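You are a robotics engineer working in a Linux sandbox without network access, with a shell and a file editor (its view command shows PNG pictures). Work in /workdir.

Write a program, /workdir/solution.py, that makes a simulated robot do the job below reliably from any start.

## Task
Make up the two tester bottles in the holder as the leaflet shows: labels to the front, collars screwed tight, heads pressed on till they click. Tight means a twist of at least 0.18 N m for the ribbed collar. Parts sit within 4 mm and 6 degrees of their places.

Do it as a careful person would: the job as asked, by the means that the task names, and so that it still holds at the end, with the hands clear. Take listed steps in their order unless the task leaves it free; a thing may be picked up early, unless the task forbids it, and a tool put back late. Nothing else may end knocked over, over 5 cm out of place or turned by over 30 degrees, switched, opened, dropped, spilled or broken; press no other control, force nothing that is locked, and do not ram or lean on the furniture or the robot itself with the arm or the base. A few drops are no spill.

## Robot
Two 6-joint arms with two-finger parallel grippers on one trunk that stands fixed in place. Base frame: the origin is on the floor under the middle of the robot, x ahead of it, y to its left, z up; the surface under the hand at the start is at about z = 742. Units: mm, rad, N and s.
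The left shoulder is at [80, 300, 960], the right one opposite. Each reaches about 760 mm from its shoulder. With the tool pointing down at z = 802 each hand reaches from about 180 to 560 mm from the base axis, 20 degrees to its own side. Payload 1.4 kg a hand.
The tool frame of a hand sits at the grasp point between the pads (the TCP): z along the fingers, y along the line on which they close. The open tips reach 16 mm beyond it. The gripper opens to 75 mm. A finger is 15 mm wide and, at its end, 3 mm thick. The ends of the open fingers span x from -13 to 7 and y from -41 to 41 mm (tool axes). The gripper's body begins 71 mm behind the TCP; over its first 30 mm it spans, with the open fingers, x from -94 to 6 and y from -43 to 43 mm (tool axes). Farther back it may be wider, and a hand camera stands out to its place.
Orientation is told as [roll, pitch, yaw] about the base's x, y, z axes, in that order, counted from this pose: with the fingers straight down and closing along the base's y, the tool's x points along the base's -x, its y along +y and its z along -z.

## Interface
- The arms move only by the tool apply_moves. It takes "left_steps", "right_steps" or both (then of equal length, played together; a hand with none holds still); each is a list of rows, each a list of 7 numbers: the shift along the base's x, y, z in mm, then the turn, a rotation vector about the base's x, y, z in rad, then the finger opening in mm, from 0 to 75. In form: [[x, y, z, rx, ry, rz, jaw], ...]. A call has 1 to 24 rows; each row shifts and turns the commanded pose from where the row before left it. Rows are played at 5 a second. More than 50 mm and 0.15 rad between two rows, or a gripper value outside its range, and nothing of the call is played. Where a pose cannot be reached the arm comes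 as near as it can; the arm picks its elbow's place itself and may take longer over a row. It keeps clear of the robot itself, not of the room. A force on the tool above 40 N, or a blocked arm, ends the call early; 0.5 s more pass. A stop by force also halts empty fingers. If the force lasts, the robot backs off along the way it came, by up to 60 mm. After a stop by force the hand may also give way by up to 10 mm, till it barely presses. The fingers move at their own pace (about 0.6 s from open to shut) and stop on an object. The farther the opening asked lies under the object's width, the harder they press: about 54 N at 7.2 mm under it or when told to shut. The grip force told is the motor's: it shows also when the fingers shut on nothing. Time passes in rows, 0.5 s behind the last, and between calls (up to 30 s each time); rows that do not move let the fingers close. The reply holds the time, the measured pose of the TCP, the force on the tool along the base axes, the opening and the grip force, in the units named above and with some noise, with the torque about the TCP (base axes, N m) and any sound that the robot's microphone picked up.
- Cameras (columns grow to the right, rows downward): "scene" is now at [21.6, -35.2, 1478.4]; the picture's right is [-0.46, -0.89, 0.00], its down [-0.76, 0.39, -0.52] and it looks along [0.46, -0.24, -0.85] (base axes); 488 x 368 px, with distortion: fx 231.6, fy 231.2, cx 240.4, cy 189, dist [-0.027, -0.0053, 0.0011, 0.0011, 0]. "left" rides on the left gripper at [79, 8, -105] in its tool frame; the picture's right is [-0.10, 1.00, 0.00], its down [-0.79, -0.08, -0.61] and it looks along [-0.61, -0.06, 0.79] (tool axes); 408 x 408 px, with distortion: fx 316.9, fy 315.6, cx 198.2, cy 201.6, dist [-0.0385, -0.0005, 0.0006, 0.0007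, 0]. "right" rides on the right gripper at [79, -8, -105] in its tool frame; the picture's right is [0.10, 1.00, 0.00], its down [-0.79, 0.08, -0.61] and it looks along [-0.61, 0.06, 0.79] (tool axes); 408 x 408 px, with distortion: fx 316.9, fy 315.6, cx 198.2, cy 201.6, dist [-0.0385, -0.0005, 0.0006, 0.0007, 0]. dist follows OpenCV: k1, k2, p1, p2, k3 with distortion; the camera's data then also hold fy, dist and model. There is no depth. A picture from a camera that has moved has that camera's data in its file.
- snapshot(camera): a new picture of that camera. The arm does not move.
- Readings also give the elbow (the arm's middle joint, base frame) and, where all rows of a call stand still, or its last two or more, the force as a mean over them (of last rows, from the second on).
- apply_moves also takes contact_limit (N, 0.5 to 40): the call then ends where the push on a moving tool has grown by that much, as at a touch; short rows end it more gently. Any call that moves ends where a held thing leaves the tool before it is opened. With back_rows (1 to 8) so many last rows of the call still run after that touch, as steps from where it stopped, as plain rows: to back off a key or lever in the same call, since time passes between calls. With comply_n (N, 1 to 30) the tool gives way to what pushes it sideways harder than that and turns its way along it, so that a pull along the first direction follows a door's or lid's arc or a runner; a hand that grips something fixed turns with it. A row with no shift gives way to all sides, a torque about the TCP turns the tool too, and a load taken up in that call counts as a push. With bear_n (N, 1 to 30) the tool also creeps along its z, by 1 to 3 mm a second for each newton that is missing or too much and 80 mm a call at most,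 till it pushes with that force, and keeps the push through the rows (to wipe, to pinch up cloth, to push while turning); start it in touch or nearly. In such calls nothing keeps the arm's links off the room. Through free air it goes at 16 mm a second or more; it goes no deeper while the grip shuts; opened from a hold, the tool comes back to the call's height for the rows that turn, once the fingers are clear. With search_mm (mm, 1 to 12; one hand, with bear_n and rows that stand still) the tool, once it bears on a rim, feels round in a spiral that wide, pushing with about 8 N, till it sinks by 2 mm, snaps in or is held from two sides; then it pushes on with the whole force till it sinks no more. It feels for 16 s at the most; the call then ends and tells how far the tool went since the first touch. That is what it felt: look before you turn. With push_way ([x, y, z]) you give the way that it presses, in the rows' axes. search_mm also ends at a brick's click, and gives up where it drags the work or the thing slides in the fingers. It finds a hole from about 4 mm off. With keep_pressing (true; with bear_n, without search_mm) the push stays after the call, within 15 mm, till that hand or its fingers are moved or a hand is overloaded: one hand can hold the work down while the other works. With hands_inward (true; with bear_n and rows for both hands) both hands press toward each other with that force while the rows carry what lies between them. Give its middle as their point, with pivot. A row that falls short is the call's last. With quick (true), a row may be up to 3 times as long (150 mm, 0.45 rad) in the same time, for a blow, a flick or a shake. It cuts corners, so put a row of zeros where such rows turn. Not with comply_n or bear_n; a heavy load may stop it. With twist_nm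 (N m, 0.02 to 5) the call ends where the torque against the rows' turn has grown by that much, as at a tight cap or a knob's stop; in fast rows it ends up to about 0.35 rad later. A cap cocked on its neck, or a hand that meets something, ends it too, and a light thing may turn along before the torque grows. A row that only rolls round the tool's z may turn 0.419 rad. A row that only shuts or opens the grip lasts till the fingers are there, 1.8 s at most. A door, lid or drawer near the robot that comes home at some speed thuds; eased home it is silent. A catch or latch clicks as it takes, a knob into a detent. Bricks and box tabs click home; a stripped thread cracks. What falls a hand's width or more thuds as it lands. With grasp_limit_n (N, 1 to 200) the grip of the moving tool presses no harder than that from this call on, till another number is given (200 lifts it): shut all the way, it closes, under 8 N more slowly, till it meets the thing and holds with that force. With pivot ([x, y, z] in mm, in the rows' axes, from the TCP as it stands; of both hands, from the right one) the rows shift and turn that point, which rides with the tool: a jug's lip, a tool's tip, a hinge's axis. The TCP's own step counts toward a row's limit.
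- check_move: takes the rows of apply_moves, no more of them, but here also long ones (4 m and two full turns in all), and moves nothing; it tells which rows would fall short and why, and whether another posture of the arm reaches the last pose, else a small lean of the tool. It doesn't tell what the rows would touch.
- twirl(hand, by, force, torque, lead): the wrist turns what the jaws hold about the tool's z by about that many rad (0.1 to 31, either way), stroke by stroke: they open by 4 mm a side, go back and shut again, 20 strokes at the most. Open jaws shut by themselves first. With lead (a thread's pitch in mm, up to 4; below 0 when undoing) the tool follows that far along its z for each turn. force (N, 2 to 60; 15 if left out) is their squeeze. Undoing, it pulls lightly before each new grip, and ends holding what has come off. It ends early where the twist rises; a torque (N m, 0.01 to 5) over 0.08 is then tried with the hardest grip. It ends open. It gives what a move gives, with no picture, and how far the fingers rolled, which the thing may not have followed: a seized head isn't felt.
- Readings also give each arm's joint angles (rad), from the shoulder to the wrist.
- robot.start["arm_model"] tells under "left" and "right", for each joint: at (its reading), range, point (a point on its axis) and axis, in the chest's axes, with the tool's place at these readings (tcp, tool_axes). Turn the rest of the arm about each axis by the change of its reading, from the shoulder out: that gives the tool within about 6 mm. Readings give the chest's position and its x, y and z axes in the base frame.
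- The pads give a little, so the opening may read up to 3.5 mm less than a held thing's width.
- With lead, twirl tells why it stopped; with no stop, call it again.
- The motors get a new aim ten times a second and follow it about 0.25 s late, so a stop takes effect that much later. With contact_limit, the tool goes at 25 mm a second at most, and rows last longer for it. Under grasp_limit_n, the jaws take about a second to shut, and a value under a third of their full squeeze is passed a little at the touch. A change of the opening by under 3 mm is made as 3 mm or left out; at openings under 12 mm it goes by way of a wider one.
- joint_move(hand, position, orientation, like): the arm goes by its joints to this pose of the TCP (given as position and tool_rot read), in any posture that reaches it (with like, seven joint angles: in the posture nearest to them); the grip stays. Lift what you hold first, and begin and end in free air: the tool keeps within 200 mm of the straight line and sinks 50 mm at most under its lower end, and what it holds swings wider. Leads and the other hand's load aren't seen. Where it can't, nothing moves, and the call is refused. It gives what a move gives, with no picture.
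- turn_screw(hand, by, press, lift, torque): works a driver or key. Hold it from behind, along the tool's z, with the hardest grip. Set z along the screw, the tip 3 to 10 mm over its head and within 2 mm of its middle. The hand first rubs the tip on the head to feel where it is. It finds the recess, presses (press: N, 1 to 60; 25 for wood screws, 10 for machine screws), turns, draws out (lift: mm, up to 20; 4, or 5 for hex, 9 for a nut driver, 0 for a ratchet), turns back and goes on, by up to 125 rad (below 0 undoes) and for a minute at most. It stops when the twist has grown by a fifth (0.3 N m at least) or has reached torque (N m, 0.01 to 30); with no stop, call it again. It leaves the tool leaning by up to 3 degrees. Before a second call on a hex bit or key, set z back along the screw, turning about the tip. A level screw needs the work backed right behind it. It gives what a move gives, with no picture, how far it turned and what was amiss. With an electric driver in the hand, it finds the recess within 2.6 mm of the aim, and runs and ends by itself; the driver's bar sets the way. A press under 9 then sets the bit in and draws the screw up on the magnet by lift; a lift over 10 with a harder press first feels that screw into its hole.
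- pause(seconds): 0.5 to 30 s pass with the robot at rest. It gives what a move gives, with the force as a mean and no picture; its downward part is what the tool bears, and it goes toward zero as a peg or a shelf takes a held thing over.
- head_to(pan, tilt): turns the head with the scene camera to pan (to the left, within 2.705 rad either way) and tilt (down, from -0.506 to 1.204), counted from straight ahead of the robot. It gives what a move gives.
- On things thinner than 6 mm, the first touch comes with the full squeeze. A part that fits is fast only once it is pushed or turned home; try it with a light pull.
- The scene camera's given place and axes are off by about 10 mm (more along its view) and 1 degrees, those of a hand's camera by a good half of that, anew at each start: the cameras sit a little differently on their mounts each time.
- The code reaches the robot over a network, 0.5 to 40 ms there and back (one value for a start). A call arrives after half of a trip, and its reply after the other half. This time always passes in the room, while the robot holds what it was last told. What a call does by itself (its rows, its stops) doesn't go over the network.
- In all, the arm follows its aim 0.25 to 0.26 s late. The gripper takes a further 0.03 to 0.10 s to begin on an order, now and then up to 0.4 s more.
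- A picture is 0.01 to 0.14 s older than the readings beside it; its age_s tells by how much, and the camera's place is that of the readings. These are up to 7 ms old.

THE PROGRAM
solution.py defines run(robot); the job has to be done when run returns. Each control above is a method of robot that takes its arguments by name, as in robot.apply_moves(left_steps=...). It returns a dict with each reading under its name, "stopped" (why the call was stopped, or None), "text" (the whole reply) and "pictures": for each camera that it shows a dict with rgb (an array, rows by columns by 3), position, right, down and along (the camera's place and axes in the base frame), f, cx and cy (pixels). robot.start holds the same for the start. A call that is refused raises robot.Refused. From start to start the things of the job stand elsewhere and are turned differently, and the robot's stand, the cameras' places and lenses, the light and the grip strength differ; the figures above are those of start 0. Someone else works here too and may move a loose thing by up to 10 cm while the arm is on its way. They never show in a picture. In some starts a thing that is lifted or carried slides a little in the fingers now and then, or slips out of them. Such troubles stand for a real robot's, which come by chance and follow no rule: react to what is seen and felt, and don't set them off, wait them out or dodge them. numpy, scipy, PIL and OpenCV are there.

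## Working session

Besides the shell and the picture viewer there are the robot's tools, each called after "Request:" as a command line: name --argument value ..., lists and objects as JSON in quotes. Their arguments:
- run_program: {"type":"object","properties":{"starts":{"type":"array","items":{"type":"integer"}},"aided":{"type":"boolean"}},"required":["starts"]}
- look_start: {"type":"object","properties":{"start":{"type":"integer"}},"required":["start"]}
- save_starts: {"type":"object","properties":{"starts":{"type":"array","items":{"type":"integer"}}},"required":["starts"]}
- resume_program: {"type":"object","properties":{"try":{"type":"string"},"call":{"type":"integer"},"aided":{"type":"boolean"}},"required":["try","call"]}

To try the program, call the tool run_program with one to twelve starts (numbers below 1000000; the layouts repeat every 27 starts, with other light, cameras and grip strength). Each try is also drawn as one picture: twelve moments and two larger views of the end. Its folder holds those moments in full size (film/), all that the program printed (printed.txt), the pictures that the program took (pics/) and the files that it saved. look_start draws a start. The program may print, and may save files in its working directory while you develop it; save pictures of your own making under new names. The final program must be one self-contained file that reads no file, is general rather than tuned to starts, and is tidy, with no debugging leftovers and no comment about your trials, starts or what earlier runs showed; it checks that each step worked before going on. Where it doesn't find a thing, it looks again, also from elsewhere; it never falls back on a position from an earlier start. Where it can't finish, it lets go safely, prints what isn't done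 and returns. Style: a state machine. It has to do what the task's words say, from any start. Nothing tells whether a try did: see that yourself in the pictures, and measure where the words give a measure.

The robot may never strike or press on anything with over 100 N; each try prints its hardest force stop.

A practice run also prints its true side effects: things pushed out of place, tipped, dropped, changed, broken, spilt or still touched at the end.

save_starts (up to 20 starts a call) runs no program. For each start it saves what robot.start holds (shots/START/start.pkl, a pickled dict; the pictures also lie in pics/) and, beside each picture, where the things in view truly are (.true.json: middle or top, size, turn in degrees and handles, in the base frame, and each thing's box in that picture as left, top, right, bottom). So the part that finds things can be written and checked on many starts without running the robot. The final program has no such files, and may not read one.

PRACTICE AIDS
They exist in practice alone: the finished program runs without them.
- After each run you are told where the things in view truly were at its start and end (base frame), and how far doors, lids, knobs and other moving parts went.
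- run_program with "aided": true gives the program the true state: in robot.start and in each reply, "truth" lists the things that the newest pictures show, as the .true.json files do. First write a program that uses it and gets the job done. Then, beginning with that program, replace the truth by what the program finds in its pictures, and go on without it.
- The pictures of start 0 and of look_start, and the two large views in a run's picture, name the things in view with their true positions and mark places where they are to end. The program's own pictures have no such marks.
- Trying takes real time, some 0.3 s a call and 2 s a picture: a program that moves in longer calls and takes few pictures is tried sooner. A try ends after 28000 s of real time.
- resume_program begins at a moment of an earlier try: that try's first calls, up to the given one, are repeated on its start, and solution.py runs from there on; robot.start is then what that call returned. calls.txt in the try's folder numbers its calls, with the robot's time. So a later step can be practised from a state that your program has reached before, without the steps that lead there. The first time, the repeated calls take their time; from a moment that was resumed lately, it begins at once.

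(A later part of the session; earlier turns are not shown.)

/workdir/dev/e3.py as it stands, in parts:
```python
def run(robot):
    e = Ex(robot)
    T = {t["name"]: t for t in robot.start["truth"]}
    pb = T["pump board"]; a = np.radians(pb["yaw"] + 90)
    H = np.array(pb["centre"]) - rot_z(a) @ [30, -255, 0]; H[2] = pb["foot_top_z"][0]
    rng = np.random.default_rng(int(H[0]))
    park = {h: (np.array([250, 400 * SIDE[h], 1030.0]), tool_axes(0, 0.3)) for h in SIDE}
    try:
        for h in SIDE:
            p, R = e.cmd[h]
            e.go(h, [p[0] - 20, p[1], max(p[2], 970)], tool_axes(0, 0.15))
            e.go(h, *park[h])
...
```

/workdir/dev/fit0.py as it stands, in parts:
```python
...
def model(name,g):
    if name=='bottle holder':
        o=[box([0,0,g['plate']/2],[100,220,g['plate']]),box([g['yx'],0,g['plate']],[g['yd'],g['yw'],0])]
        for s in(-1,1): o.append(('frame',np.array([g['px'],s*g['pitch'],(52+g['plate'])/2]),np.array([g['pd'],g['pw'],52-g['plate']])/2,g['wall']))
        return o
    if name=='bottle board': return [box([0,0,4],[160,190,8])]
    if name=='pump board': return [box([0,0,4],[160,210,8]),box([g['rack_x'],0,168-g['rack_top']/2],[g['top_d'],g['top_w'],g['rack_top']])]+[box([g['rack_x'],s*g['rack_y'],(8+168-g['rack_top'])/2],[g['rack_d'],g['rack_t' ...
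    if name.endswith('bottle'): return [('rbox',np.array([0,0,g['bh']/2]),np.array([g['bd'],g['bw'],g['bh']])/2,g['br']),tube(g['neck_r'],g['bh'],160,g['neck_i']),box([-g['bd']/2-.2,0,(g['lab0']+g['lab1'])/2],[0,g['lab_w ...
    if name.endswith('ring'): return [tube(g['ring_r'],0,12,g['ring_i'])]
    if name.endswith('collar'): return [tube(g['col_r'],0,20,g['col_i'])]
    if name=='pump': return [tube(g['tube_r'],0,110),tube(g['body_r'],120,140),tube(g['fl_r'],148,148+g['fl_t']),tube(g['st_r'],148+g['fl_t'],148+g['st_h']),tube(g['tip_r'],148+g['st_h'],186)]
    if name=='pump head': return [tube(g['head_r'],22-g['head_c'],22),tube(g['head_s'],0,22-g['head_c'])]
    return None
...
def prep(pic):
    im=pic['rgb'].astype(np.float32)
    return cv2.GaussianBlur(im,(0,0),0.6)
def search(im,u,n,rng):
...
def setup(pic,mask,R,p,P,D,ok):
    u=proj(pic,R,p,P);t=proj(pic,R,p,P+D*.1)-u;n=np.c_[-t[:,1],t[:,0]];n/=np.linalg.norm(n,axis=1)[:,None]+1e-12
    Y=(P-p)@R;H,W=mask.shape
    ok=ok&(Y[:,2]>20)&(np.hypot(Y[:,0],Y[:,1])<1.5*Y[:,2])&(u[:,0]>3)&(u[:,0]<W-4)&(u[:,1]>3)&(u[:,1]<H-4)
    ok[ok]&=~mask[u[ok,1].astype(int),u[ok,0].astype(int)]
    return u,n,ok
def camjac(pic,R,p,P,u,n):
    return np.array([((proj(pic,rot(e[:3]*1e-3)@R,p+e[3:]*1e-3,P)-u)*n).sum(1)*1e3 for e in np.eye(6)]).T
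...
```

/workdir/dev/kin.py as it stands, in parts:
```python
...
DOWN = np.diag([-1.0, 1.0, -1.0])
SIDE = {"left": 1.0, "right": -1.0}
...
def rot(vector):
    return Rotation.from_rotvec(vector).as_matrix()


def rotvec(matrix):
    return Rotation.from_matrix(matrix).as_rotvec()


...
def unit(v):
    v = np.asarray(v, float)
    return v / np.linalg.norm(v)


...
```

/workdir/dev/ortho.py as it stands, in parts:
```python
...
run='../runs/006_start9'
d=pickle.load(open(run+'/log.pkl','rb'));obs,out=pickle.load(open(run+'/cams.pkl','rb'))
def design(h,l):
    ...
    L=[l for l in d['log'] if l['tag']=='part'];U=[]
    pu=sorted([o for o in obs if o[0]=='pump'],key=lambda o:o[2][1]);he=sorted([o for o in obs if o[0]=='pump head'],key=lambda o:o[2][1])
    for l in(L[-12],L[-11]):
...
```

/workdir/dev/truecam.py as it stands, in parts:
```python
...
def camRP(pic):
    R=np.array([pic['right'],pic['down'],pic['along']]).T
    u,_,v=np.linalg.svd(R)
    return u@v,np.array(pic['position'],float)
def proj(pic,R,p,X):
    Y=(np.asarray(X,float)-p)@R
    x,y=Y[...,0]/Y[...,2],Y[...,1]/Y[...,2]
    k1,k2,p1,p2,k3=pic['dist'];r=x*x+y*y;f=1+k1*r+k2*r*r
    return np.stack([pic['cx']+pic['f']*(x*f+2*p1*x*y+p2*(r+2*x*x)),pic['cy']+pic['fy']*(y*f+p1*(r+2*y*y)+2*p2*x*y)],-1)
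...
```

View /tmp/m.png

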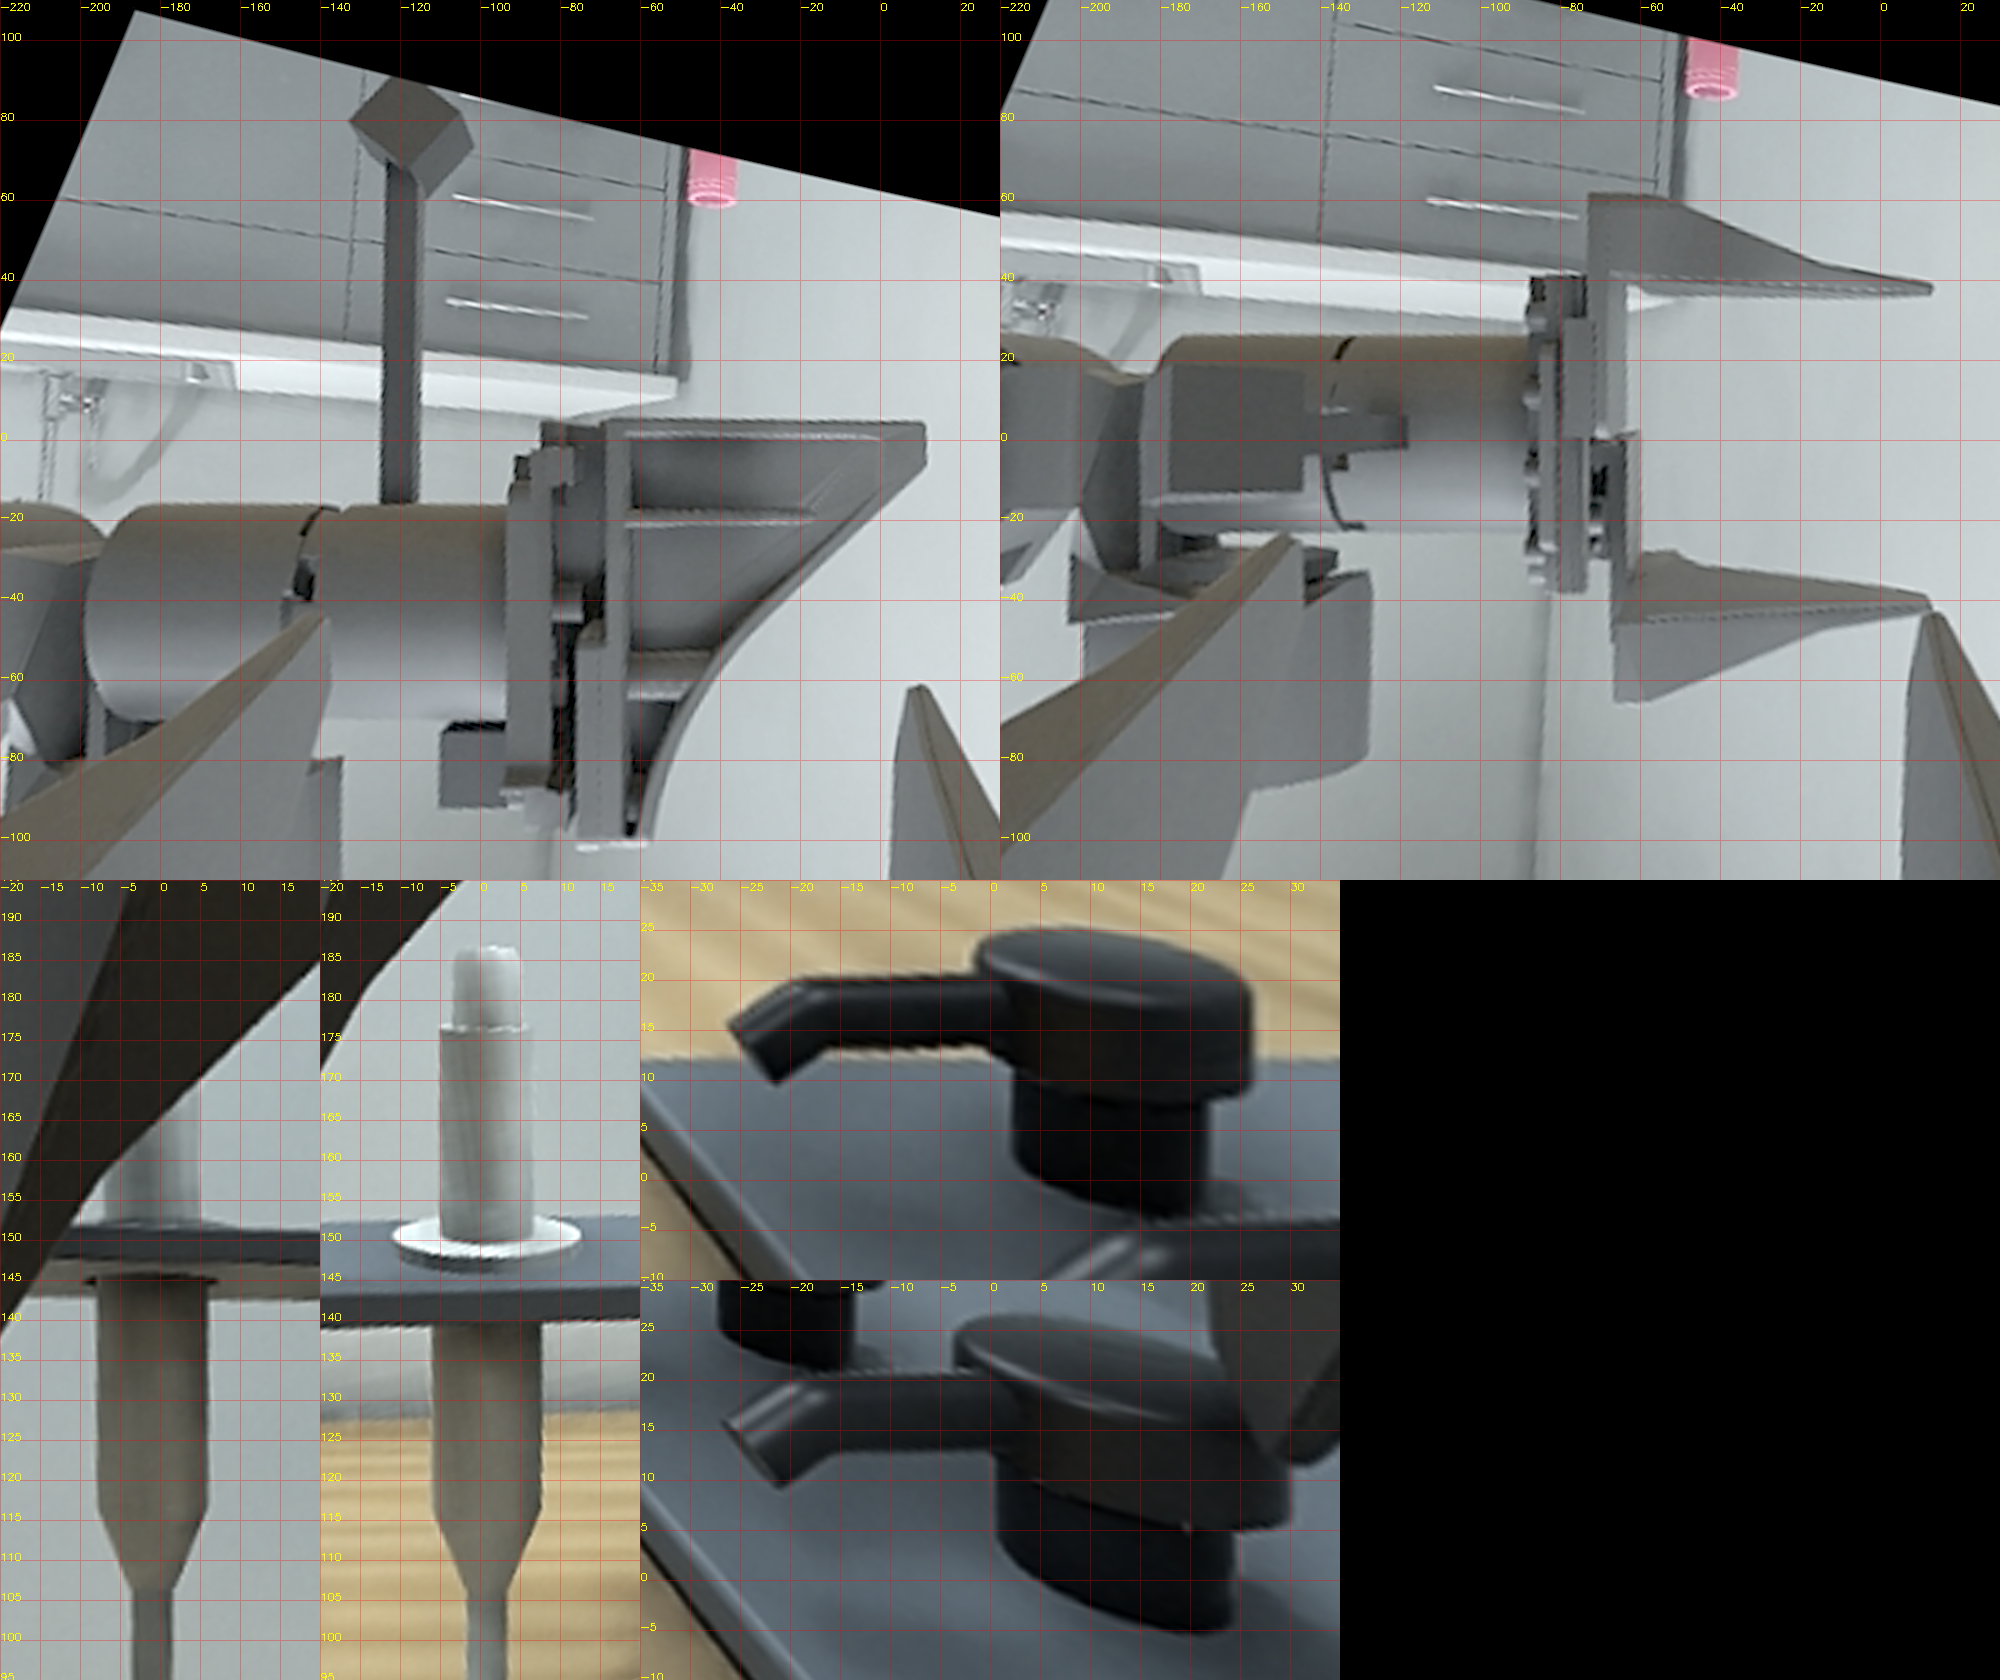

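```bash
cd /workdir/dev && export OMP_NUM_THREADS=1; cat > fing.py <<'E'
from fit0 import *
import glob
np.set_printoptions(suppress=True,linewidth=200,precision=2)
V=np.array([[6,24,-66],[6,23,-52],[6,7,-17],[6,2.5,15],[6,0,15],[-5,0,15],[-52,1,-38],[-70,2,-50.]])
NS=[4,14,14,2,6,24,4]
def outline(V,gap):
    P=[];D=[]
    for s in(1,-1):
        W=(V+[0,gap/2,0])*[1,s,1]
        for a,b,n in zip(W[:-1],W[1:],NS):
            t=(np.arange(n)+1)/(n+1);P.append(a+t[:,None]*(b-a));D.append(np.tile(unit(b-a)*s,(n,1)))
    return np.vstack(P),np.vstack(D)
cams=[];NOM={h:[] for h in SIDE}
def nominal(rd,h):
    Rt=Rotation.from_euler('xyz',rd[h+'_tool_rot']).as_matrix()@DOWN;R,p=camRP(rd['pictures'][h]);return np.r_[rotvec(Rt.T@R),Rt.T@(p-rd[h+'_position'])]
for f in glob.glob('../shots/*/start.pkl'):
    d=pickle.load(open(f,'rb'));s=int(f.split('/')[2])
    for h in SIDE:
        NOM[h].append(nominal(d,h))
        if s in(3,9,18,6):
            L=pickle.load(open(f'../runs/005_start{s}/log.pkl','rb'))['log']
            cams.append([h,s,[(l['reply']['pictures'][h],l['last'][h+'_finger_gap']) for l in L if l['tag']=='jaw' and l['cam']==h][:5]])
        else: cams.append([h,s,[(d['pictures'][h],d[h+'_finger_gap'])]])
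for h in SIDE: print(h,np.round(np.mean(NOM[h],0),4).tolist(),np.std(NOM[h],0));NOM[h]=np.mean(NOM[h],0)
mask=np.zeros((408,408),bool);mask[325:]=True
for c in cams:
    R,p=rot(NOM[c[0]][:3]),NOM[c[0]][3:];pic,gap=c[2][0];P,D=outline(V,gap)
    g=cv2.GaussianBlur(np.log(pic['rgb'].mean(2)+20).astype(np.float32),(0,0),1.5);best=(-9,)
    for dx in np.mgrid[-12:13:1.5,-12:13:1.5,-12:13:3].reshape(3,-1).T:
        u,n,ok=setup(pic,mask,R,p+dx,P,D,np.ones(len(P),bool));u=u[ok];n=n[ok]
        sc=np.tanh(3*(map_coordinates(g,(u+3*n).T[::-1],order=1,mode='nearest')-map_coordinates(g,(u-3*n).T[::-1],order=1,mode='nearest'))).sum()
        if abs(sc)>best[0]: best=(abs(sc),dx,sc)
    c+=[R,p+best[1]]
print('sign',best[2])
V0=V.copy()
for rng in(8,8,6,6,5,4,3,3,2.5,2.5,2,2):
    A=np.eye(24)*.02;b=-A@(V-V0).ravel();st=[];E=[]
    for c in cams:
        h,s,pics,R,p=c;Pr=np.diag([1/.006**2]*3+[1/9.]*3)*.25;e=np.r_[rotvec(R@rot(NOM[h][:3]).T),p-NOM[h][3:]]
        Hc=Pr.copy();bc=-Pr@e;X=np.zeros((24,6));rr=[]
        for pic,gap in pics:
            P,D=outline(V,gap);u,n,ok=setup(pic,mask,R,p,P,D,np.ones(len(P),bool))
            off,w=search(prep(pic),u[ok],n[ok],rng);w=w/(1+(off/(rng*.25))**2);Jc=camjac(pic,R,p,P[ok],u[ok],n[ok]);rr+=list(off)
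            J=np.array([-((outline(V+v.reshape(8,3),gap)[0]-P)[ok]*Jc[:,3:]).sum(1) for v in np.eye(24)]).T
            Hc+=Jc.T@(Jc*w[:,None]);bc+=Jc.T@(w*off);X+=J.T@(Jc*w[:,None]);A+=J.T@(J*w[:,None]);b+=J.T@(w*off)
        Hi=np.linalg.inv(Hc);A-=X@Hi@X.T;b-=X@Hi@bc;st.append((Hi,bc,X));E.append(np.r_[np.degrees(e[:3]),e[3:],np.median(np.abs(rr))])
    x=np.linalg.solve(A,b);V=V+x.reshape(8,3)
    for c,(Hi,bc,X) in zip(cams,st):
        y=Hi@(bc-X.T@x);c[3]=rot(y[:3])@c[3];c[4]=c[4]+y[3:]
E=np.array(E);print(V);print(E.mean(0),E.std(0),abs(E).max(0))
for c,e in zip(cams,E):
    if len(c[2])>1: print(c[:2],e)
T=[]
for c in [c for c in cams if len(c[2])>1][2:4]:
    pic,gap=c[2][2];im=cv2.resize(pic['rgb'][...,::-1],None,fx=3,fy=3,interpolation=cv2.INTER_CUBIC)
    for q in proj(pic,c[3],c[4],outline(V,gap)[0]): cv2.circle(im,tuple(np.round(((q+.5)*3-.5)*16).astype(int)),20,(0,0,255),-1,cv2.LINE_AA,4)
    T.append(im[::-1,::-1][:800,100:1100])
cv2.imwrite('/tmp/m.png',np.hstack(T))
E
time python3 fing.py
```

```text
left [-0.4964, -0.5477, 1.6018, 79.7825, 6.6186, -104.5879] [0.   0.   0.   0.16 0.17 0.15]
right [-0.5333, -0.4839, 1.4155, 78.6052, -8.1888, -104.8136] [0.   0.   0.   0.8  0.14 0.99]
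sign 90.2486
[[  9.8   22.48 -64.8 ]
 [  6.36  24.16 -52.4 ]
 [  6.     7.53 -11.81]
 [  5.94   2.65  15.72]
 [  4.69   0.25  16.34]
 [ -7.51  -0.33  13.21]
 [-52.4    2.21 -37.57]
 [-70.     2.   -50.  ]]
[-0.12 -0.   -0.02  0.    0.82 -0.07  0.11] [0.29 0.34 0.25 5.58 3.59 5.54 0.02] [ 0.73  0.84  0.61 14.83  8.69 15.01  0.18]
['left', 3] [-0.73  0.21  0.02 -1.21 -4.27 -1.96  0.13]
['right', 3] [-0.15 -0.41  0.55  9.61  1.93 -3.16  0.09]
['left', 9] [ -0.31   0.03  -0.01 -11.18   4.75  11.14   0.11]
['right', 9] [-0.08 -0.24 -0.06 -0.2  -3.32  1.16  0.1 ]
['left', 6] [-0.47  0.28  0.14 -8.56  6.52 -1.82  0.17]
['right', 6] [-0.2  -0.09  0.09 12.88 -1.88 -4.81  0.18]
['left', 18] [ 0.03  0.56  0.5   0.5   3.79 -2.39  0.14]
['right', 18] [-0.16 -0.02 -0.35  5.93  1.41  1.07  0.13]
real	0m26.343s
user	0m26.207s
sys	0m0.096s
```

View /tmp/m.png

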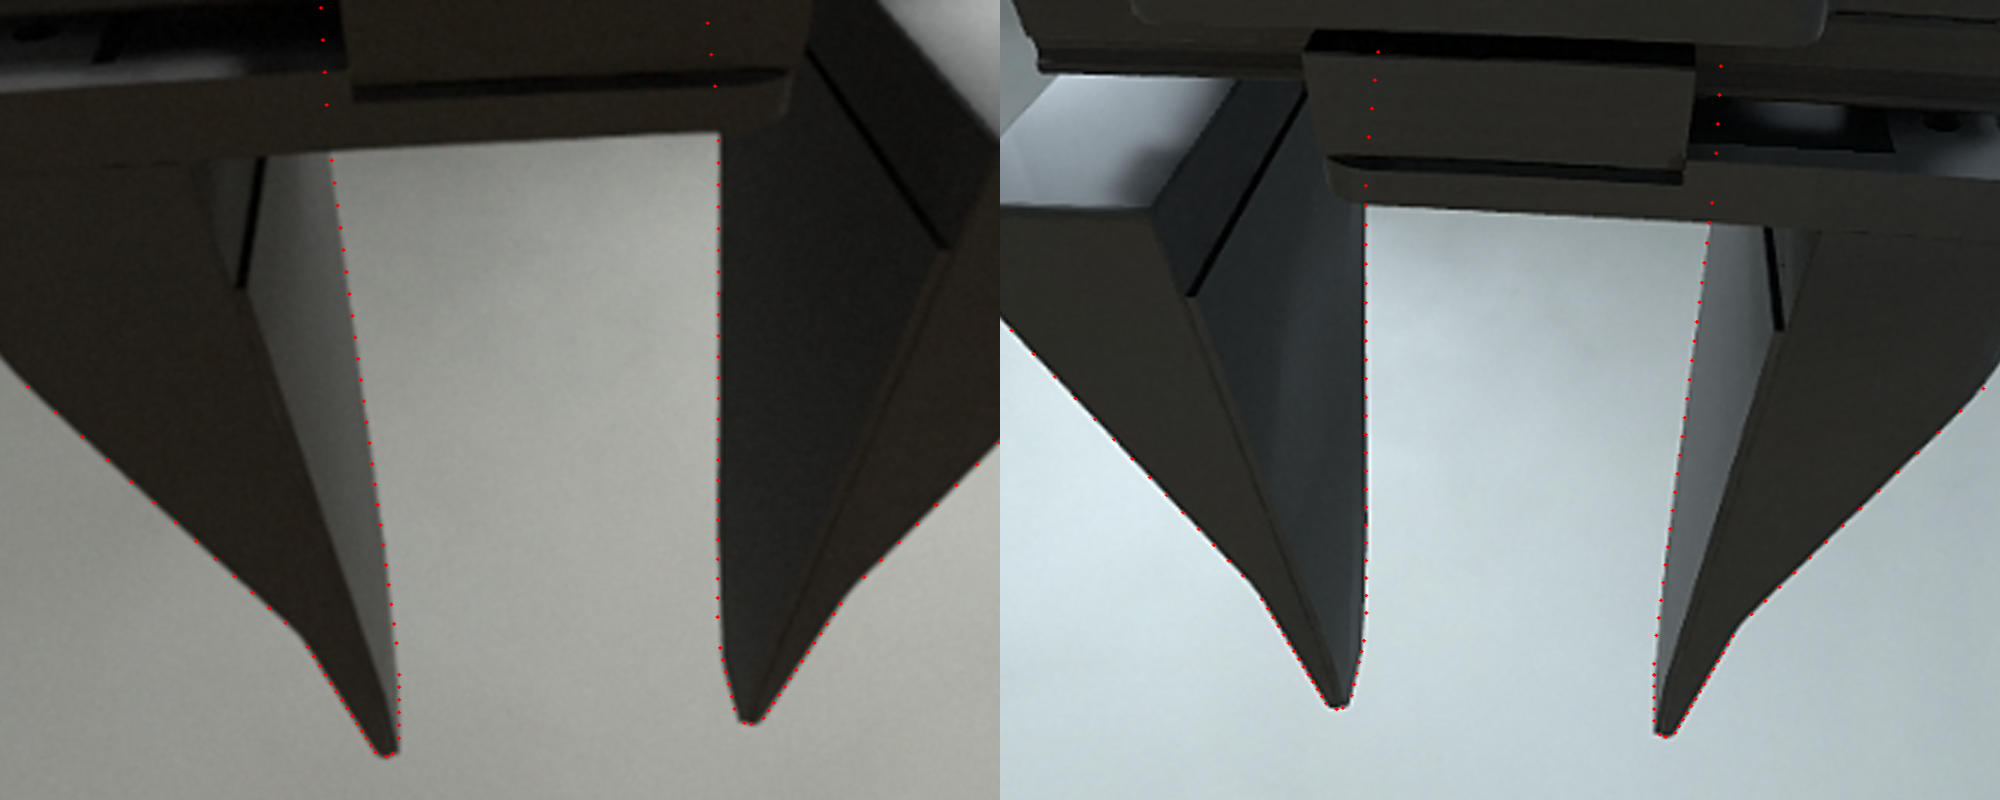

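```bash
mkdir -p /workdir/src && cd /workdir/src && cat > a_geometry.py <<'E'
"""Makes up the two tester bottles: bottles, neck rings, pumps, collars, heads.

The arms' readings are some millimetres and degrees off, so one Kalman filter (World) holds the
errors of both arms and all cameras together with the pose of every thing. Each picture updates
it by matching the edges of the things' known shapes. Planner finds grips and free paths in that
world, and Job is the state machine that works through the leaflet and checks every step.
Units: mm, rad, N. Poses are 4 x 4 matrices, twists are (turn, shift).
"""
import itertools
from dataclasses import dataclass
from enum import Enum, auto

import cv2
import numpy as np
from scipy.spatial import ConvexHull
from scipy.spatial.transform import Rotation

# ------------------------------------------------------------------------------------ geometry

DEG = np.pi / 180
X, Y, Z = np.eye(3)


def unit(v):
    return v / (np.linalg.norm(v, axis=-1, keepdims=True) + 1e-12)


def wrap(angle):
    return (angle + np.pi) % (2 * np.pi) - np.pi


def angle_between(a, b):
    return np.arccos(np.clip(np.sum(unit(a) * unit(b), -1), -1, 1))


def pose(axes=np.eye(3), at=(0, 0, 0)):
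    result = np.zeros(np.broadcast_shapes(np.shape(axes)[:-2], np.shape(at)[:-1]) + (4, 4))
    result[..., :3, :3], result[..., :3, 3], result[..., 3, 3] = axes, at, 1
    return result


def shift(by):
    return pose(at=by)


def turn(axis, angle):
    """Pose, or poses for many angles, turned about a unit axis through the origin."""
    k, angle = np.cross(np.eye(3), axis), np.asarray(angle, float)[..., None, None]
    return pose(np.eye(3) + np.sin(angle) * k + (1 - np.cos(angle)) * (k @ k))


def turn_about(point, axis, angle):
    return shift(point) @ turn(axis, angle) @ shift(-point)


def origin(T):
    return T[..., :3, 3]


def z_axis(T):
    return T[..., :3, 2]


def heading(T):
    return np.arctan2(T[..., 1, 0], T[..., 0, 0])


def tilt(T):
    return angle_between(z_axis(T), Z)


def inverse(T):
    axes = np.swapaxes(T[..., :3, :3], -1, -2)
    return pose(axes, -(axes @ T[..., :3, 3:])[..., 0])


def carry(T, points):
    """The points of frame T, or of many frames, in the outer frame."""
    points = np.asarray(points, float)
    at = origin(T) if points.ndim == 1 else origin(T)[..., None, :]
    return points @ np.swapaxes(T[..., :3, :3], -1, -2) + at


def from_twist(twist):
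    return pose(Rotation.from_rotvec(twist[..., :3]).as_matrix(), twist[..., 3:])


def to_twist(T):
    return np.concatenate([Rotation.from_matrix(T[..., :3, :3]).as_rotvec(), origin(T)], -1)


def step_between(start, end):
    """Turn and shift from one pose to another, both along the outer axes."""
    return np.concatenate([to_twist(end @ inverse(start))[..., :3], origin(end) - origin(start)], -1)


def stepped(start, step):
    return pose((from_twist(step) @ start)[..., :3, :3], origin(start) + step[..., 3:])


def aligned(T, direction, about=None):
    """T, turned the shortest way about a point so that its z runs along the direction."""
    axis = unit(np.cross(z_axis(T), direction) + 1e-9 * T[:3, 0])
    return turn_about(origin(T) if about is None else about, axis, angle_between(z_axis(T), direction)) @ T


def adjoint(T):
    """Maps a small twist in frame T to the twist about the outer origin."""
    axes = T[:3, :3]
    return np.block([[axes, np.zeros((3, 3))], [np.cross(origin(T), axes.T).T, axes]])


def spread(degrees, mm):
    """Standard deviations of a twist."""
    return np.concatenate([np.ones(3) * degrees * DEG, np.ones(3) * mm])


# ---------------------------------------------------------------------------------- kinematics

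POINTING_DOWN = pose(np.diag([-1.0, 1.0, -1.0]))
SHOULDER_AXIS, SHOULDER_OFFSET = np.array([60.0, 300.0, 960.0]), 20.0
UPPER_ARM, FOREARM, FOREARM_CRANK, WRIST_LINK = 264.0, 252.2, 0.2402, 74.0
WRIST_IN_TOOL = np.array([-44.4, 0.0, -166.2])
JOINT_LOW = np.array([-2.583, -1.536, 0.5, -1.536, 0.035, -2.059])
JOINT_HIGH = np.array([3.019, 2.059, 3.054, 1.536, 3.107, 2.059])
LINK_KG = np.array([1.4, 1.0, 0.45, 0.4, 0.7])


def leaning(azimuth, lean):
    """Tool orientation whose fingers lean from straight down toward an azimuth."""
    return turn(Z, azimuth) @ turn(Y, -np.asarray(lean)) @ POINTING_DOWN


def link_frames(side, joints):
    """Frames of shoulder axis, upper arm, forearm, wrist link, wrist and tool; side is +1 for left."""
    q = np.moveaxis(joints, -1, 0)
    column = shift(SHOULDER_AXIS * [1, side, 1]) @ turn(Z, -side * q[0])
    upper = column @ shift(SHOULDER_OFFSET * X) @ turn(Y, q[1])
    fore = upper @ shift(UPPER_ARM * Z) @ turn(Y, q[2] - FOREARM_CRANK)
    link = fore @ shift(FOREARM * Z) @ turn(Y, q[3] + FOREARM_CRANK)
    wrist = link @ shift(WRIST_LINK * Z) @ turn(X, -side * (q[4] - np.pi / 2))
    return column, upper, fore, link, wrist, wrist @ turn(Z, -side * q[5]) @ shift(-WRIST_IN_TOOL)


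def joints_for(side, tool):
    """Joint angles for tool poses; out of reach, the elbow comes out beyond its limit."""
    wrist = carry(tool, WRIST_IN_TOOL) - SHOULDER_AXIS * [1, side, 1]
    azimuth = np.arctan2(wrist[..., 1], wrist[..., 0])
    in_plane = turn(Z, -azimuth) @ tool
    pitch = np.arctan2(in_plane[..., 0, 2], in_plane[..., 2, 2]) % (2 * np.pi)
    swing = np.arcsin(np.clip(in_plane[..., 1, 2], -1, 1))
    out = np.hypot(wrist[..., 0], wrist[..., 1]) - SHOULDER_OFFSET - WRIST_LINK * np.sin(pitch)
    up = wrist[..., 2] - WRIST_LINK * np.cos(pitch)
    cosine = np.clip((out ** 2 + up ** 2 - UPPER_ARM ** 2 - FOREARM ** 2) / (2 * UPPER_ARM * FOREARM), -1, 1)
    bend = np.arccos(cosine)
    shoulder = np.arctan2(out, up) - np.arctan2(FOREARM * np.sin(bend), UPPER_ARM + FOREARM * cosine)
    elbow = bend + FOREARM_CRANK
    roll = heading(turn(X, swing) @ turn(Y, -pitch) @ in_plane)
    return np.stack([-side * azimuth, shoulder, elbow, pitch - shoulder - elbow,
                     np.pi / 2 + side * swing, -side * roll], -1)


def joint_room(joints):
    return np.minimum(joints - JOINT_LOW, JOINT_HIGH - joints).min(-1)


def gravity_torques(side, joints):
    """Rough torque of the arm's own weight on each joint, in N m."""
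    _, upper, fore, link, wrist, _ = link_frames(side, joints)
    masses = np.stack([carry(upper, UPPER_ARM / 2 * Z), carry(fore, FOREARM / 2 * Z), origin(link),
                       origin(wrist), carry(wrist, 85 * Z)], -2)
    torques = np.zeros(np.shape(joints))
    for joint, frame, axis in ((1, upper, Y), (2, fore, Y), (3, link, Y), (4, wrist, -side * X)):
        lever = LINK_KG[joint - 1:] @ (masses[..., joint - 1:, :] - origin(frame)[..., None, :])
        torques[..., joint] = np.sum(np.cross(lever, -9.81e-3 * Z) * (frame[..., :3, :3] @ axis), -1)
    return torques


E
cat > b_shapes.py <<'E'
# -------------------------------------------------------------------------------------- shapes

# Tone of each paint against the wooden top, and its spread: log brightness, green, warmth.
PAINTS = {
    "other": ((0.1, 0.0, -0.2), (0.6, 0.1, 0.12)),
    "wood": ((0.0, 0.0, 0.0), (0.15, 0.02, 0.04)),
    "board": ((-0.4, -0.06, -0.3), (0.2, 0.02, 0.04)),
    "plate": ((0.1, -0.06, -0.25), (0.25, 0.02, 0.05)),
    "pocket": ((-0.6, -0.06, -0.3), (0.25, 0.02, 0.04)),
    "yellow": ((0.0, 0.3, 0.3), (0.2, 0.08, 0.1)),
    "green": ((-0.7, 0.6, -0.4), (0.3, 0.15, 0.08)),
    "pink": ((-0.3, -0.6, 0.0), (0.3, 0.15, 0.08)),
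    "white": ((0.2, -0.05, -0.22), (0.35, 0.02, 0.04)),
    "black": ((-1.1, -0.06, -0.24), (0.3, 0.03, 0.05)),
}
PAINT = {name: index for index, name in enumerate(PAINTS)}
PAINT_TONE, PAINT_SPREAD = np.moveaxis(np.array(list(PAINTS.values())), 1, 0)
SKYLIGHT = 0.35
CORNERS = np.array(list(itertools.product((-1, 1), repeat=3)), float)


def ray_span(planes, eye, rays):
    """Where rays enter and leave a convex body, and through which planes."""
    rate = rays @ planes[:, :3].T + 1e-12
    reach = -(planes[:, :3] @ eye + planes[:, 3]) / rate
    enter, leave = np.where(rate < 0, reach, -np.inf), np.where(rate > 0, reach, np.inf)
    return enter.max(1), leave.min(1), enter.argmax(1), leave.argmin(1)


@dataclass
class Solid:
    """A convex body, perhaps with a convex bore. An edge row is point, tangent, rounding, length."""
    paint: str
    corners: np.ndarray
    planes: np.ndarray
    edges: np.ndarray
    bore: np.ndarray = None

    def placed(self, T):
        def moved(planes):
            return None if planes is None else planes @ inverse(T)
        edges = np.hstack([carry(T, self.edges[:, :3]), self.edges[:, 3:6] @ T[:3, :3].T, self.edges[:, 6:]])
        return Solid(self.paint, carry(T, self.corners), moved(self.planes), edges, moved(self.bore))

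    def distance(self, points):
        outside = (points @ self.planes[:, :3].T + self.planes[:, 3]).max(-1)
        if self.bore is None:
            return outside
        return np.maximum(outside, -(points @ self.bore[:, :3].T + self.bore[:, 3]).max(-1))

    def hit(self, eye, rays, shrink):
        """Distance along each ray to the body, made thinner by shrink, and the normal there."""
        thinner = np.array([0, 0, 0, shrink])
        enter, leave, face, _ = ray_span(self.planes + thinner, eye, rays)
        normal = self.planes[face, :3]
        if self.bore is not None:
            bore_enter, bore_leave, _, wall = ray_span(self.bore - thinner, eye, rays)
            inside = (bore_enter <= enter) & (enter < bore_leave)
            enter = np.where(inside, bore_leave, enter)
            normal = np.where(inside[:, None], -self.bore[wall, :3], normal)
        return np.where((0 < enter) & (enter < leave), enter, np.inf), normal


def bounding_planes(corners, normals, rounding=0.0):
    return np.column_stack([normals, -(corners @ normals.T).max(0) - rounding])


def compass(count):
    angles = np.arange(count) * 2 * np.pi / count
    return np.column_stack([np.cos(angles), np.sin(angles), np.zeros(count)])


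def straight_edge(start, end, radii=(0.0, 0.0)):
    """Edge rows along a sharp edge, or along both outlines of a rod."""
    start, end = np.asarray(start, float), np.asarray(end, float)
    length = np.linalg.norm(end - start)
    count = int(np.clip(length / 1.2, 1, 50))
    part = (np.arange(count) + 0.5) / count
    rows = np.column_stack([start + np.outer(part, end - start), np.tile(unit(end - start), (count, 1)),
                            np.interp(part, (0, 1), radii), np.full(count, length / count)])
    return np.vstack([rows, rows * [1, 1, 1, 1, 1, 1, -1, 1]]) if any(radii) else rows


def round_edge(radius, height):
    count = int(5 * radius)
    out = compass(count)
    return np.column_stack([radius * out + height * Z, np.cross(Z, out), np.zeros(count),
                            np.full(count, 2 * np.pi * radius / count)])


def box_edges(corners, rounding=0.0):
    return [straight_edge(a, b, (rounding, rounding)) for a, b in itertools.combinations(corners, 2)
            if np.count_nonzero(a - b) == 1 and np.linalg.norm(a - b) > 1]


def block(paint, centre, size, rounding=0.0, wall=None):
    """A box with sharp or rounded edges; with a wall, it is open at top and bottom."""
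    corners = centre + CORNERS * (np.array(size) / 2 - rounding)
    normals = np.vstack([np.eye(3), -np.eye(3)])
    if rounding:
        normals = unit(np.vstack([compass(16), compass(8) + Z, compass(8) - Z, Z, -Z]))
    edges, bore = box_edges(corners, rounding), None
    if wall:
        inner = corners - CORNERS * [wall, wall, 0]
        edges, bore = edges + box_edges(inner), bounding_planes(inner, compass(4))
    return Solid(paint, centre + CORNERS * size / 2, bounding_planes(corners, normals, rounding),
                 np.vstack(edges), bore)


def sticker(paint, centre, size):
    """A flat patch; one of its sizes is zero."""
    solid = block(paint, centre, np.maximum(size, 0.3))
    solid.edges = np.vstack(box_edges(np.unique(centre + CORNERS * size / 2, axis=0)))
    return solid


def barrel(paint, bottom, top, radius, top_radius=None, bore=None, rims=(True, True)):
    """A cylinder, cone or tube about the z axis."""
    top_radius = top_radius or radius
    out = compass(24)
    corners = np.vstack([radius * out + bottom * Z, top_radius * out + top * Z])
    normals = np.vstack([unit(out + Z * (radius - top_radius) / (top - bottom)), Z, -Z])
    edges = [straight_edge(bottom * Z, top * Z, (radius, top_radius))]
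    edges += itertools.compress([round_edge(radius, bottom), round_edge(top_radius, top)], rims)
    if bore:
        edges += [round_edge(bore, bottom), round_edge(bore, top)]
    return Solid(paint, corners, bounding_planes(corners, normals), np.vstack(edges),
                 bounding_planes(bore * out, out) if bore else None)


def pipe(paint, start, end, radius, rims):
    start, end = np.array(start, float), np.array(end, float)
    return barrel(paint, 0, np.linalg.norm(end - start), radius, rims=rims).placed(aligned(shift(start), end - start))


def hull(paint, corners, outline=()):
    edges = [straight_edge(a, b) for a, b in zip(outline, outline[1:])]
    planes = np.unique(ConvexHull(corners).equations.round(5), axis=0)
    return Solid(paint, np.array(corners, float), planes, np.vstack(edges + [np.zeros((0, 8))]))


def beads(start, end, radius, end_radius=None):
    """A row of balls (centre, radius), which stand in for a moving body when room is checked."""
    ends = np.array([[*start, radius], [*end, end_radius or radius]], float)
    return np.linspace(*ends, int(np.linalg.norm(ends[1, :3] - ends[0, :3]) / max(ends[:, 3].mean(), 5)) + 2)


class Shape:
    def __init__(self, solids, balls=()):
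        self.solids = solids
        self.balls = np.vstack([np.zeros((0, 4)), *balls])
        self.edges = np.vstack([solid.edges for solid in solids])
        self.corners = np.vstack([solid.corners for solid in solids])
        self.box = bounding_planes(self.corners, np.vstack([np.eye(3), -np.eye(3)]))
        self.middle = (self.corners.min(0) + self.corners.max(0)) / 2

    def distance(self, points, matters=np.inf):
        """Lower bound of the points' distances, worked out in detail where it is under matters."""
        result = (np.abs(points - self.middle) + self.box[:3, 3] + self.middle).max(-1)
        near = result < matters
        if near.any():
            result[near] = np.min([solid.distance(points[near]) for solid in self.solids], 0)
        return result


# Every thing has its origin in the middle of its foot; its front faces along -x.
PLATE_TOP, POCKET_TOP, POCKET_X, POCKET_Y = 12.0, 52.0, 5.8, 50.0
BOARD_TOP, RACK_TOP, RACK_X, RACK_HOLE_Y = 8.0, 168.0, 48.0, 35.0
SHOULDER_TOP, NECK_TOP = 130.0, 160.0
FLANGE, STEM_STEP, STEM_TOP = 148.0, 176.0, 186.0

HOLDER = Shape([block("plate", (0, 0, PLATE_TOP / 2), (100, 220, PLATE_TOP)),
                sticker("yellow", (-39, 0, PLATE_TOP), (22, 120.4, 0)),
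                *(block("pocket", (POCKET_X, y, 32), (54, 72, 40), wall=5.8) for y in (POCKET_Y, -POCKET_Y))])
BOTTLE_BOARD = Shape([block("board", (0, 0, 4), (160, 190, BOARD_TOP))])
PUMP_BOARD = Shape([block("board", (0, 0, 4), (160, 210, BOARD_TOP)),
                    block("board", (RACK_X, 0, RACK_TOP - 1.5), (36, 150, 3)),
                    *(block("board", (RACK_X, y, 86.5), (35.6, 5.8, 157)) for y in (72, -72))])
PUMP = Shape([barrel("white", 0, 106, 2.5, rims=(True, False)), barrel("white", 106, 116, 2.5, 7, rims=()),
              barrel("white", 116, FLANGE, 7, rims=()), barrel("white", FLANGE, 150, 11.6),
              barrel("white", 150, STEM_STEP, 5.7), barrel("white", STEM_STEP, 184.5, 4.1, rims=()),
              barrel("white", 184.5, STEM_TOP, 4.1, 3, rims=(False, True))],
             [beads(2 * Z, 110 * Z, 3), beads(118 * Z, 180 * Z, 7), [(0, 0, 149, 10)]])
COLLAR = Shape([barrel("white", 0, 18, 16, bore=13, rims=(True, False)),
                barrel("white", 18, 20, 16, bore=6.3, rims=(False, True))],
               [beads(11 * out + 5 * Z, 11 * out + 15 * Z, 5) for out in compass(8)])
HEAD = Shape([barrel("black", 0, 11, 8.3, rims=(True, False)), barrel("black", 11, 21, 12, rims=(True, False)),
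              barrel("black", 21, 22, 12, 11.2, rims=(False, True)),
              pipe("black", (-11.5, 0, 16.5), (-30.5, 0, 16.5), 3.5, ()),
              pipe("black", (-30, 0, 16.6), (-36.3, 0, 12.6), 3.4, (False, True))],
             [[(0, 0, 8, 8), (0, 0, 13, 12)], beads((-14, 0, 16.5), (-35, 0, 14), 4)])


def bottle_shape(paint):
    return Shape([block(paint, (0, 0, SHOULDER_TOP / 2), (38, 56, SHOULDER_TOP), rounding=7.5),
                  barrel(paint, SHOULDER_TOP, NECK_TOP, 11.7, bore=9),
                  sticker("white", (-19, 0, 78), (0, 38.2, 54)), sticker("black", (-19, 0, 111), (0, 38.2, 12))],
                 [beads((x, y, 10), (x, y, 120), 10) for x in (-9, 9) for y in (-18, 0, 18)]
                 + [beads(135 * Z, 148 * Z, 12)])


def ring_shape(paint):
    return Shape([barrel(paint, 0, 12, 18.4, bore=13.4)], [[(*(14 * out + 6 * Z), 5) for out in compass(12)]])


# The robot's own parts: a finger (at zero opening) and the palm in the tool's frame, then the links.
FINGER_OUTLINE = np.array([(6.4, 24.16, -52.4), (6, 7.53, -11.81), (5.94, 2.65, 15.72), (4.69, 0.25, 16.34),
                           (-7.51, -0.33, 13.21), (-52.4, 2.21, -37.57)])
FINGER_WAIST = [(6, 7.53, -11.81), (6, 1.1, -11.81), (-29.6, 0.92, -11.81), (-29.6, 4.5, -11.81)]
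FINGER_ROOT = [(6.4, 24.16, -52.4), (6, 2.5, -52.4), (-66, 3, -52.4), (-66, 20, -52.4)]


def finger_shape(side):
    mirror = np.array([1, side, 1])
    tip = np.vstack([FINGER_OUTLINE[2:5], [(-7.5, 2.4, 13.2)], FINGER_WAIST]) * mirror
    balls = np.vstack([beads((4, 1.5, 14), (2.5, 4, -12), 2, 3.5), beads((-6, 1.5, 12), (-26, 3, -12), 2, 3),
                       beads((-1, 1.5, 14), (-12, 4, -12), 2, 3.5), beads((2, 5, -17), (-4, 13, -56), 4, 11),
                       beads((-15, 5, -17), (-30, 13, -56), 4, 11), beads((-30, 4, -17), (-58, 13, -56), 4, 11),
                       beads((-72, 13, -63), (-90, 13, -66), 11)])
    return Shape([hull("black", tip, FINGER_OUTLINE * mirror),
                  hull("black", np.vstack([FINGER_WAIST, FINGER_ROOT]) * mirror),
                  hull("black", ((-46, 13.5, -62) + CORNERS * (52.5, 11, 10)) * mirror)], [balls * [1, side, 1, 1]])


FINGERS = {side: finger_shape(side) for side in (1, -1)}
PALM = Shape([block("black", (-44, 0, -76), (101, 88, 30)), pipe("black", (-44, 0, -195), (-44, 0, -90), 30, ())],
             [beads((x, -30, -77), (x, 30, -77), 16) for x in (-8, -32, -56, -80)]
             + [beads((-44, 0, -110), (-44, 0, -180), 33), [(-80, 0, -100, 18)]])
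HAND_CAMERA = Shape([block("black", (84, 0, -115), (40, 44, 40)), pipe("black", (-16, 0, -118), (80, 0, -118), 12, ())],
                    [[(84, 0, -113, 26)], beads((-10, 0, -118), (65, 0, -118), 12)])
LINKS = [Shape([barrel("other", -radius, length + radius, radius)], [beads(0 * Z, length * Z, radius)])
         for length, radius in ((UPPER_ARM, 50), (FOREARM, 45), (WRIST_LINK - 30, 52))]
TABLE = Shape([block("wood", (500, 0, -50), (1400, 2400, 100))])
BACKDROP = Shape([block("other", (445, 0, 300), (400, 2400, 600))])


E
cat > c_vision.py <<'E'
# -------------------------------------------------------------------------------------- vision

OPPONENTS = np.array([[1 / 3, 1 / 3, 1 / 3], [-0.5, 1, -0.5], [0.5, 0, -0.5]], np.float32)


def sample(image, pixels):
    flat = pixels.reshape(len(pixels), -1, 2).astype(np.float32)
    values = cv2.remap(image, flat, None, cv2.INTER_LINEAR, borderMode=cv2.BORDER_REPLICATE)
    return values.reshape(pixels.shape[:-1] + image.shape[2:])


class Picture:
    """One picture with its lens; points and rays are in the camera's frame."""

    def __init__(self, camera, data):
        self.camera = camera
        left, _, right = np.linalg.svd(np.column_stack([data["right"], data["down"], data["along"]]))
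        self.read_pose = pose(left @ right, data["position"])
        self.focal = np.array([data["f"], data.get("fy", data["f"])])
        self.centre = np.array([data["cx"], data["cy"]])
        self.distortion = np.array(data.get("dist", np.zeros(5)), float)
        self.size = np.array(data["rgb"].shape[1::-1])
        self.colour = cv2.GaussianBlur(np.asarray(data["rgb"], np.float32), (0, 0), 0.7)
        self.tone = np.log(self.colour + 12) @ OPPONENTS.T

    def distort(self, flat):
        k1, k2, p1, p2, k3 = self.distortion
        x, y = flat[..., 0], flat[..., 1]
        r2 = np.minimum(x * x + y * y, 3.0)
        scale = 1 + r2 * (k1 + r2 * (k2 + r2 * k3))
        return np.stack([x * scale + 2 * p1 * x * y + p2 * (r2 + 2 * x * x),
                         y * scale + 2 * p2 * x * y + p1 * (r2 + 2 * y * y)], -1)

    def project(self, points):
        flat = np.clip(points[..., :2] / np.maximum(points[..., 2:], 1e-3), -9, 9)
        return self.distort(flat) * self.focal + self.centre

    def rays(self, pixels):
        flat = wanted = (pixels - self.centre) / self.focal
        for _ in range(6):
            flat = flat + wanted - self.distort(flat)
        return unit(np.concatenate([flat, np.ones_like(flat[..., :1])], -1))

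    def shows(self, pixels, border=4):
        return np.all((pixels > border) & (pixels < self.size - 1 - border), -1)


def cast(bodies, eye, rays, shrink=0.0):
    """What each ray meets among (shape, pose) bodies: distance, paint, normal, and body and solid number."""
    depth, normal = np.full(len(rays), np.inf), np.zeros((len(rays), 3))
    paint, source = np.zeros(len(rays), int), np.full((len(rays), 2), -1)
    for body, (shape, T) in enumerate(bodies):
        local_eye, local_rays = carry(inverse(T), eye), rays @ T[:3, :3]
        enter, leave, _, _ = ray_span(shape.box, local_eye, local_rays)
        near = np.flatnonzero((enter < leave) & (leave > 0) & (enter < depth))
        for number, solid in enumerate(shape.solids if len(near) else ()):
            reach, facing = solid.hit(local_eye, local_rays[near], shrink)
            closer = reach < depth[near]
            rows = near[closer]
            depth[rows], normal[rows] = reach[closer], facing[closer] @ T[:3, :3].T
            paint[rows], source[rows] = PAINT[solid.paint], (body, number)
    return depth, paint, normal, source


class Outline:
    """The edge points that some bodies should show in a picture, and the contrast due across each."""
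    SPACING = 2.5

    def __init__(self, picture, camera, subjects, bodies):
        eye, to_camera = origin(camera), inverse(camera)
        edges = np.vstack([shape.edges for shape, _ in subjects])
        owner = np.concatenate([np.full(len(shape.edges), i) for i, (shape, _) in enumerate(subjects)])
        point = np.vstack([carry(T, shape.edges[:, :3]) for shape, T in subjects])
        tangent = np.vstack([shape.edges[:, 3:6] @ T[:3, :3].T for shape, T in subjects])
        rounding = edges[:, 6:7]
        across = np.cross(tangent, point - eye)
        sine = np.clip(rounding / (np.linalg.norm(across, axis=1, keepdims=True) + 1e-9), -1, 1)
        point = point + rounding * (unit(across) * np.sqrt(1 - sine ** 2) + np.cross(tangent, unit(across)) * sine)
        reach = np.linalg.norm(point - eye, axis=1)
        across = np.cross(tangent, unit(point - eye))
        length = edges[:, 7] * np.linalg.norm(across, axis=1) * picture.focal[0] / reach
        chosen = np.arange(len(point)) * 0.618034 % 1 < length / self.SPACING
        keep = np.flatnonzero(chosen & picture.shows(picture.project(carry(to_camera, point))))
        keep = keep[cast(bodies, eye, unit(point[keep] - eye), shrink=0.6)[0] > reach[keep] - 0.5]

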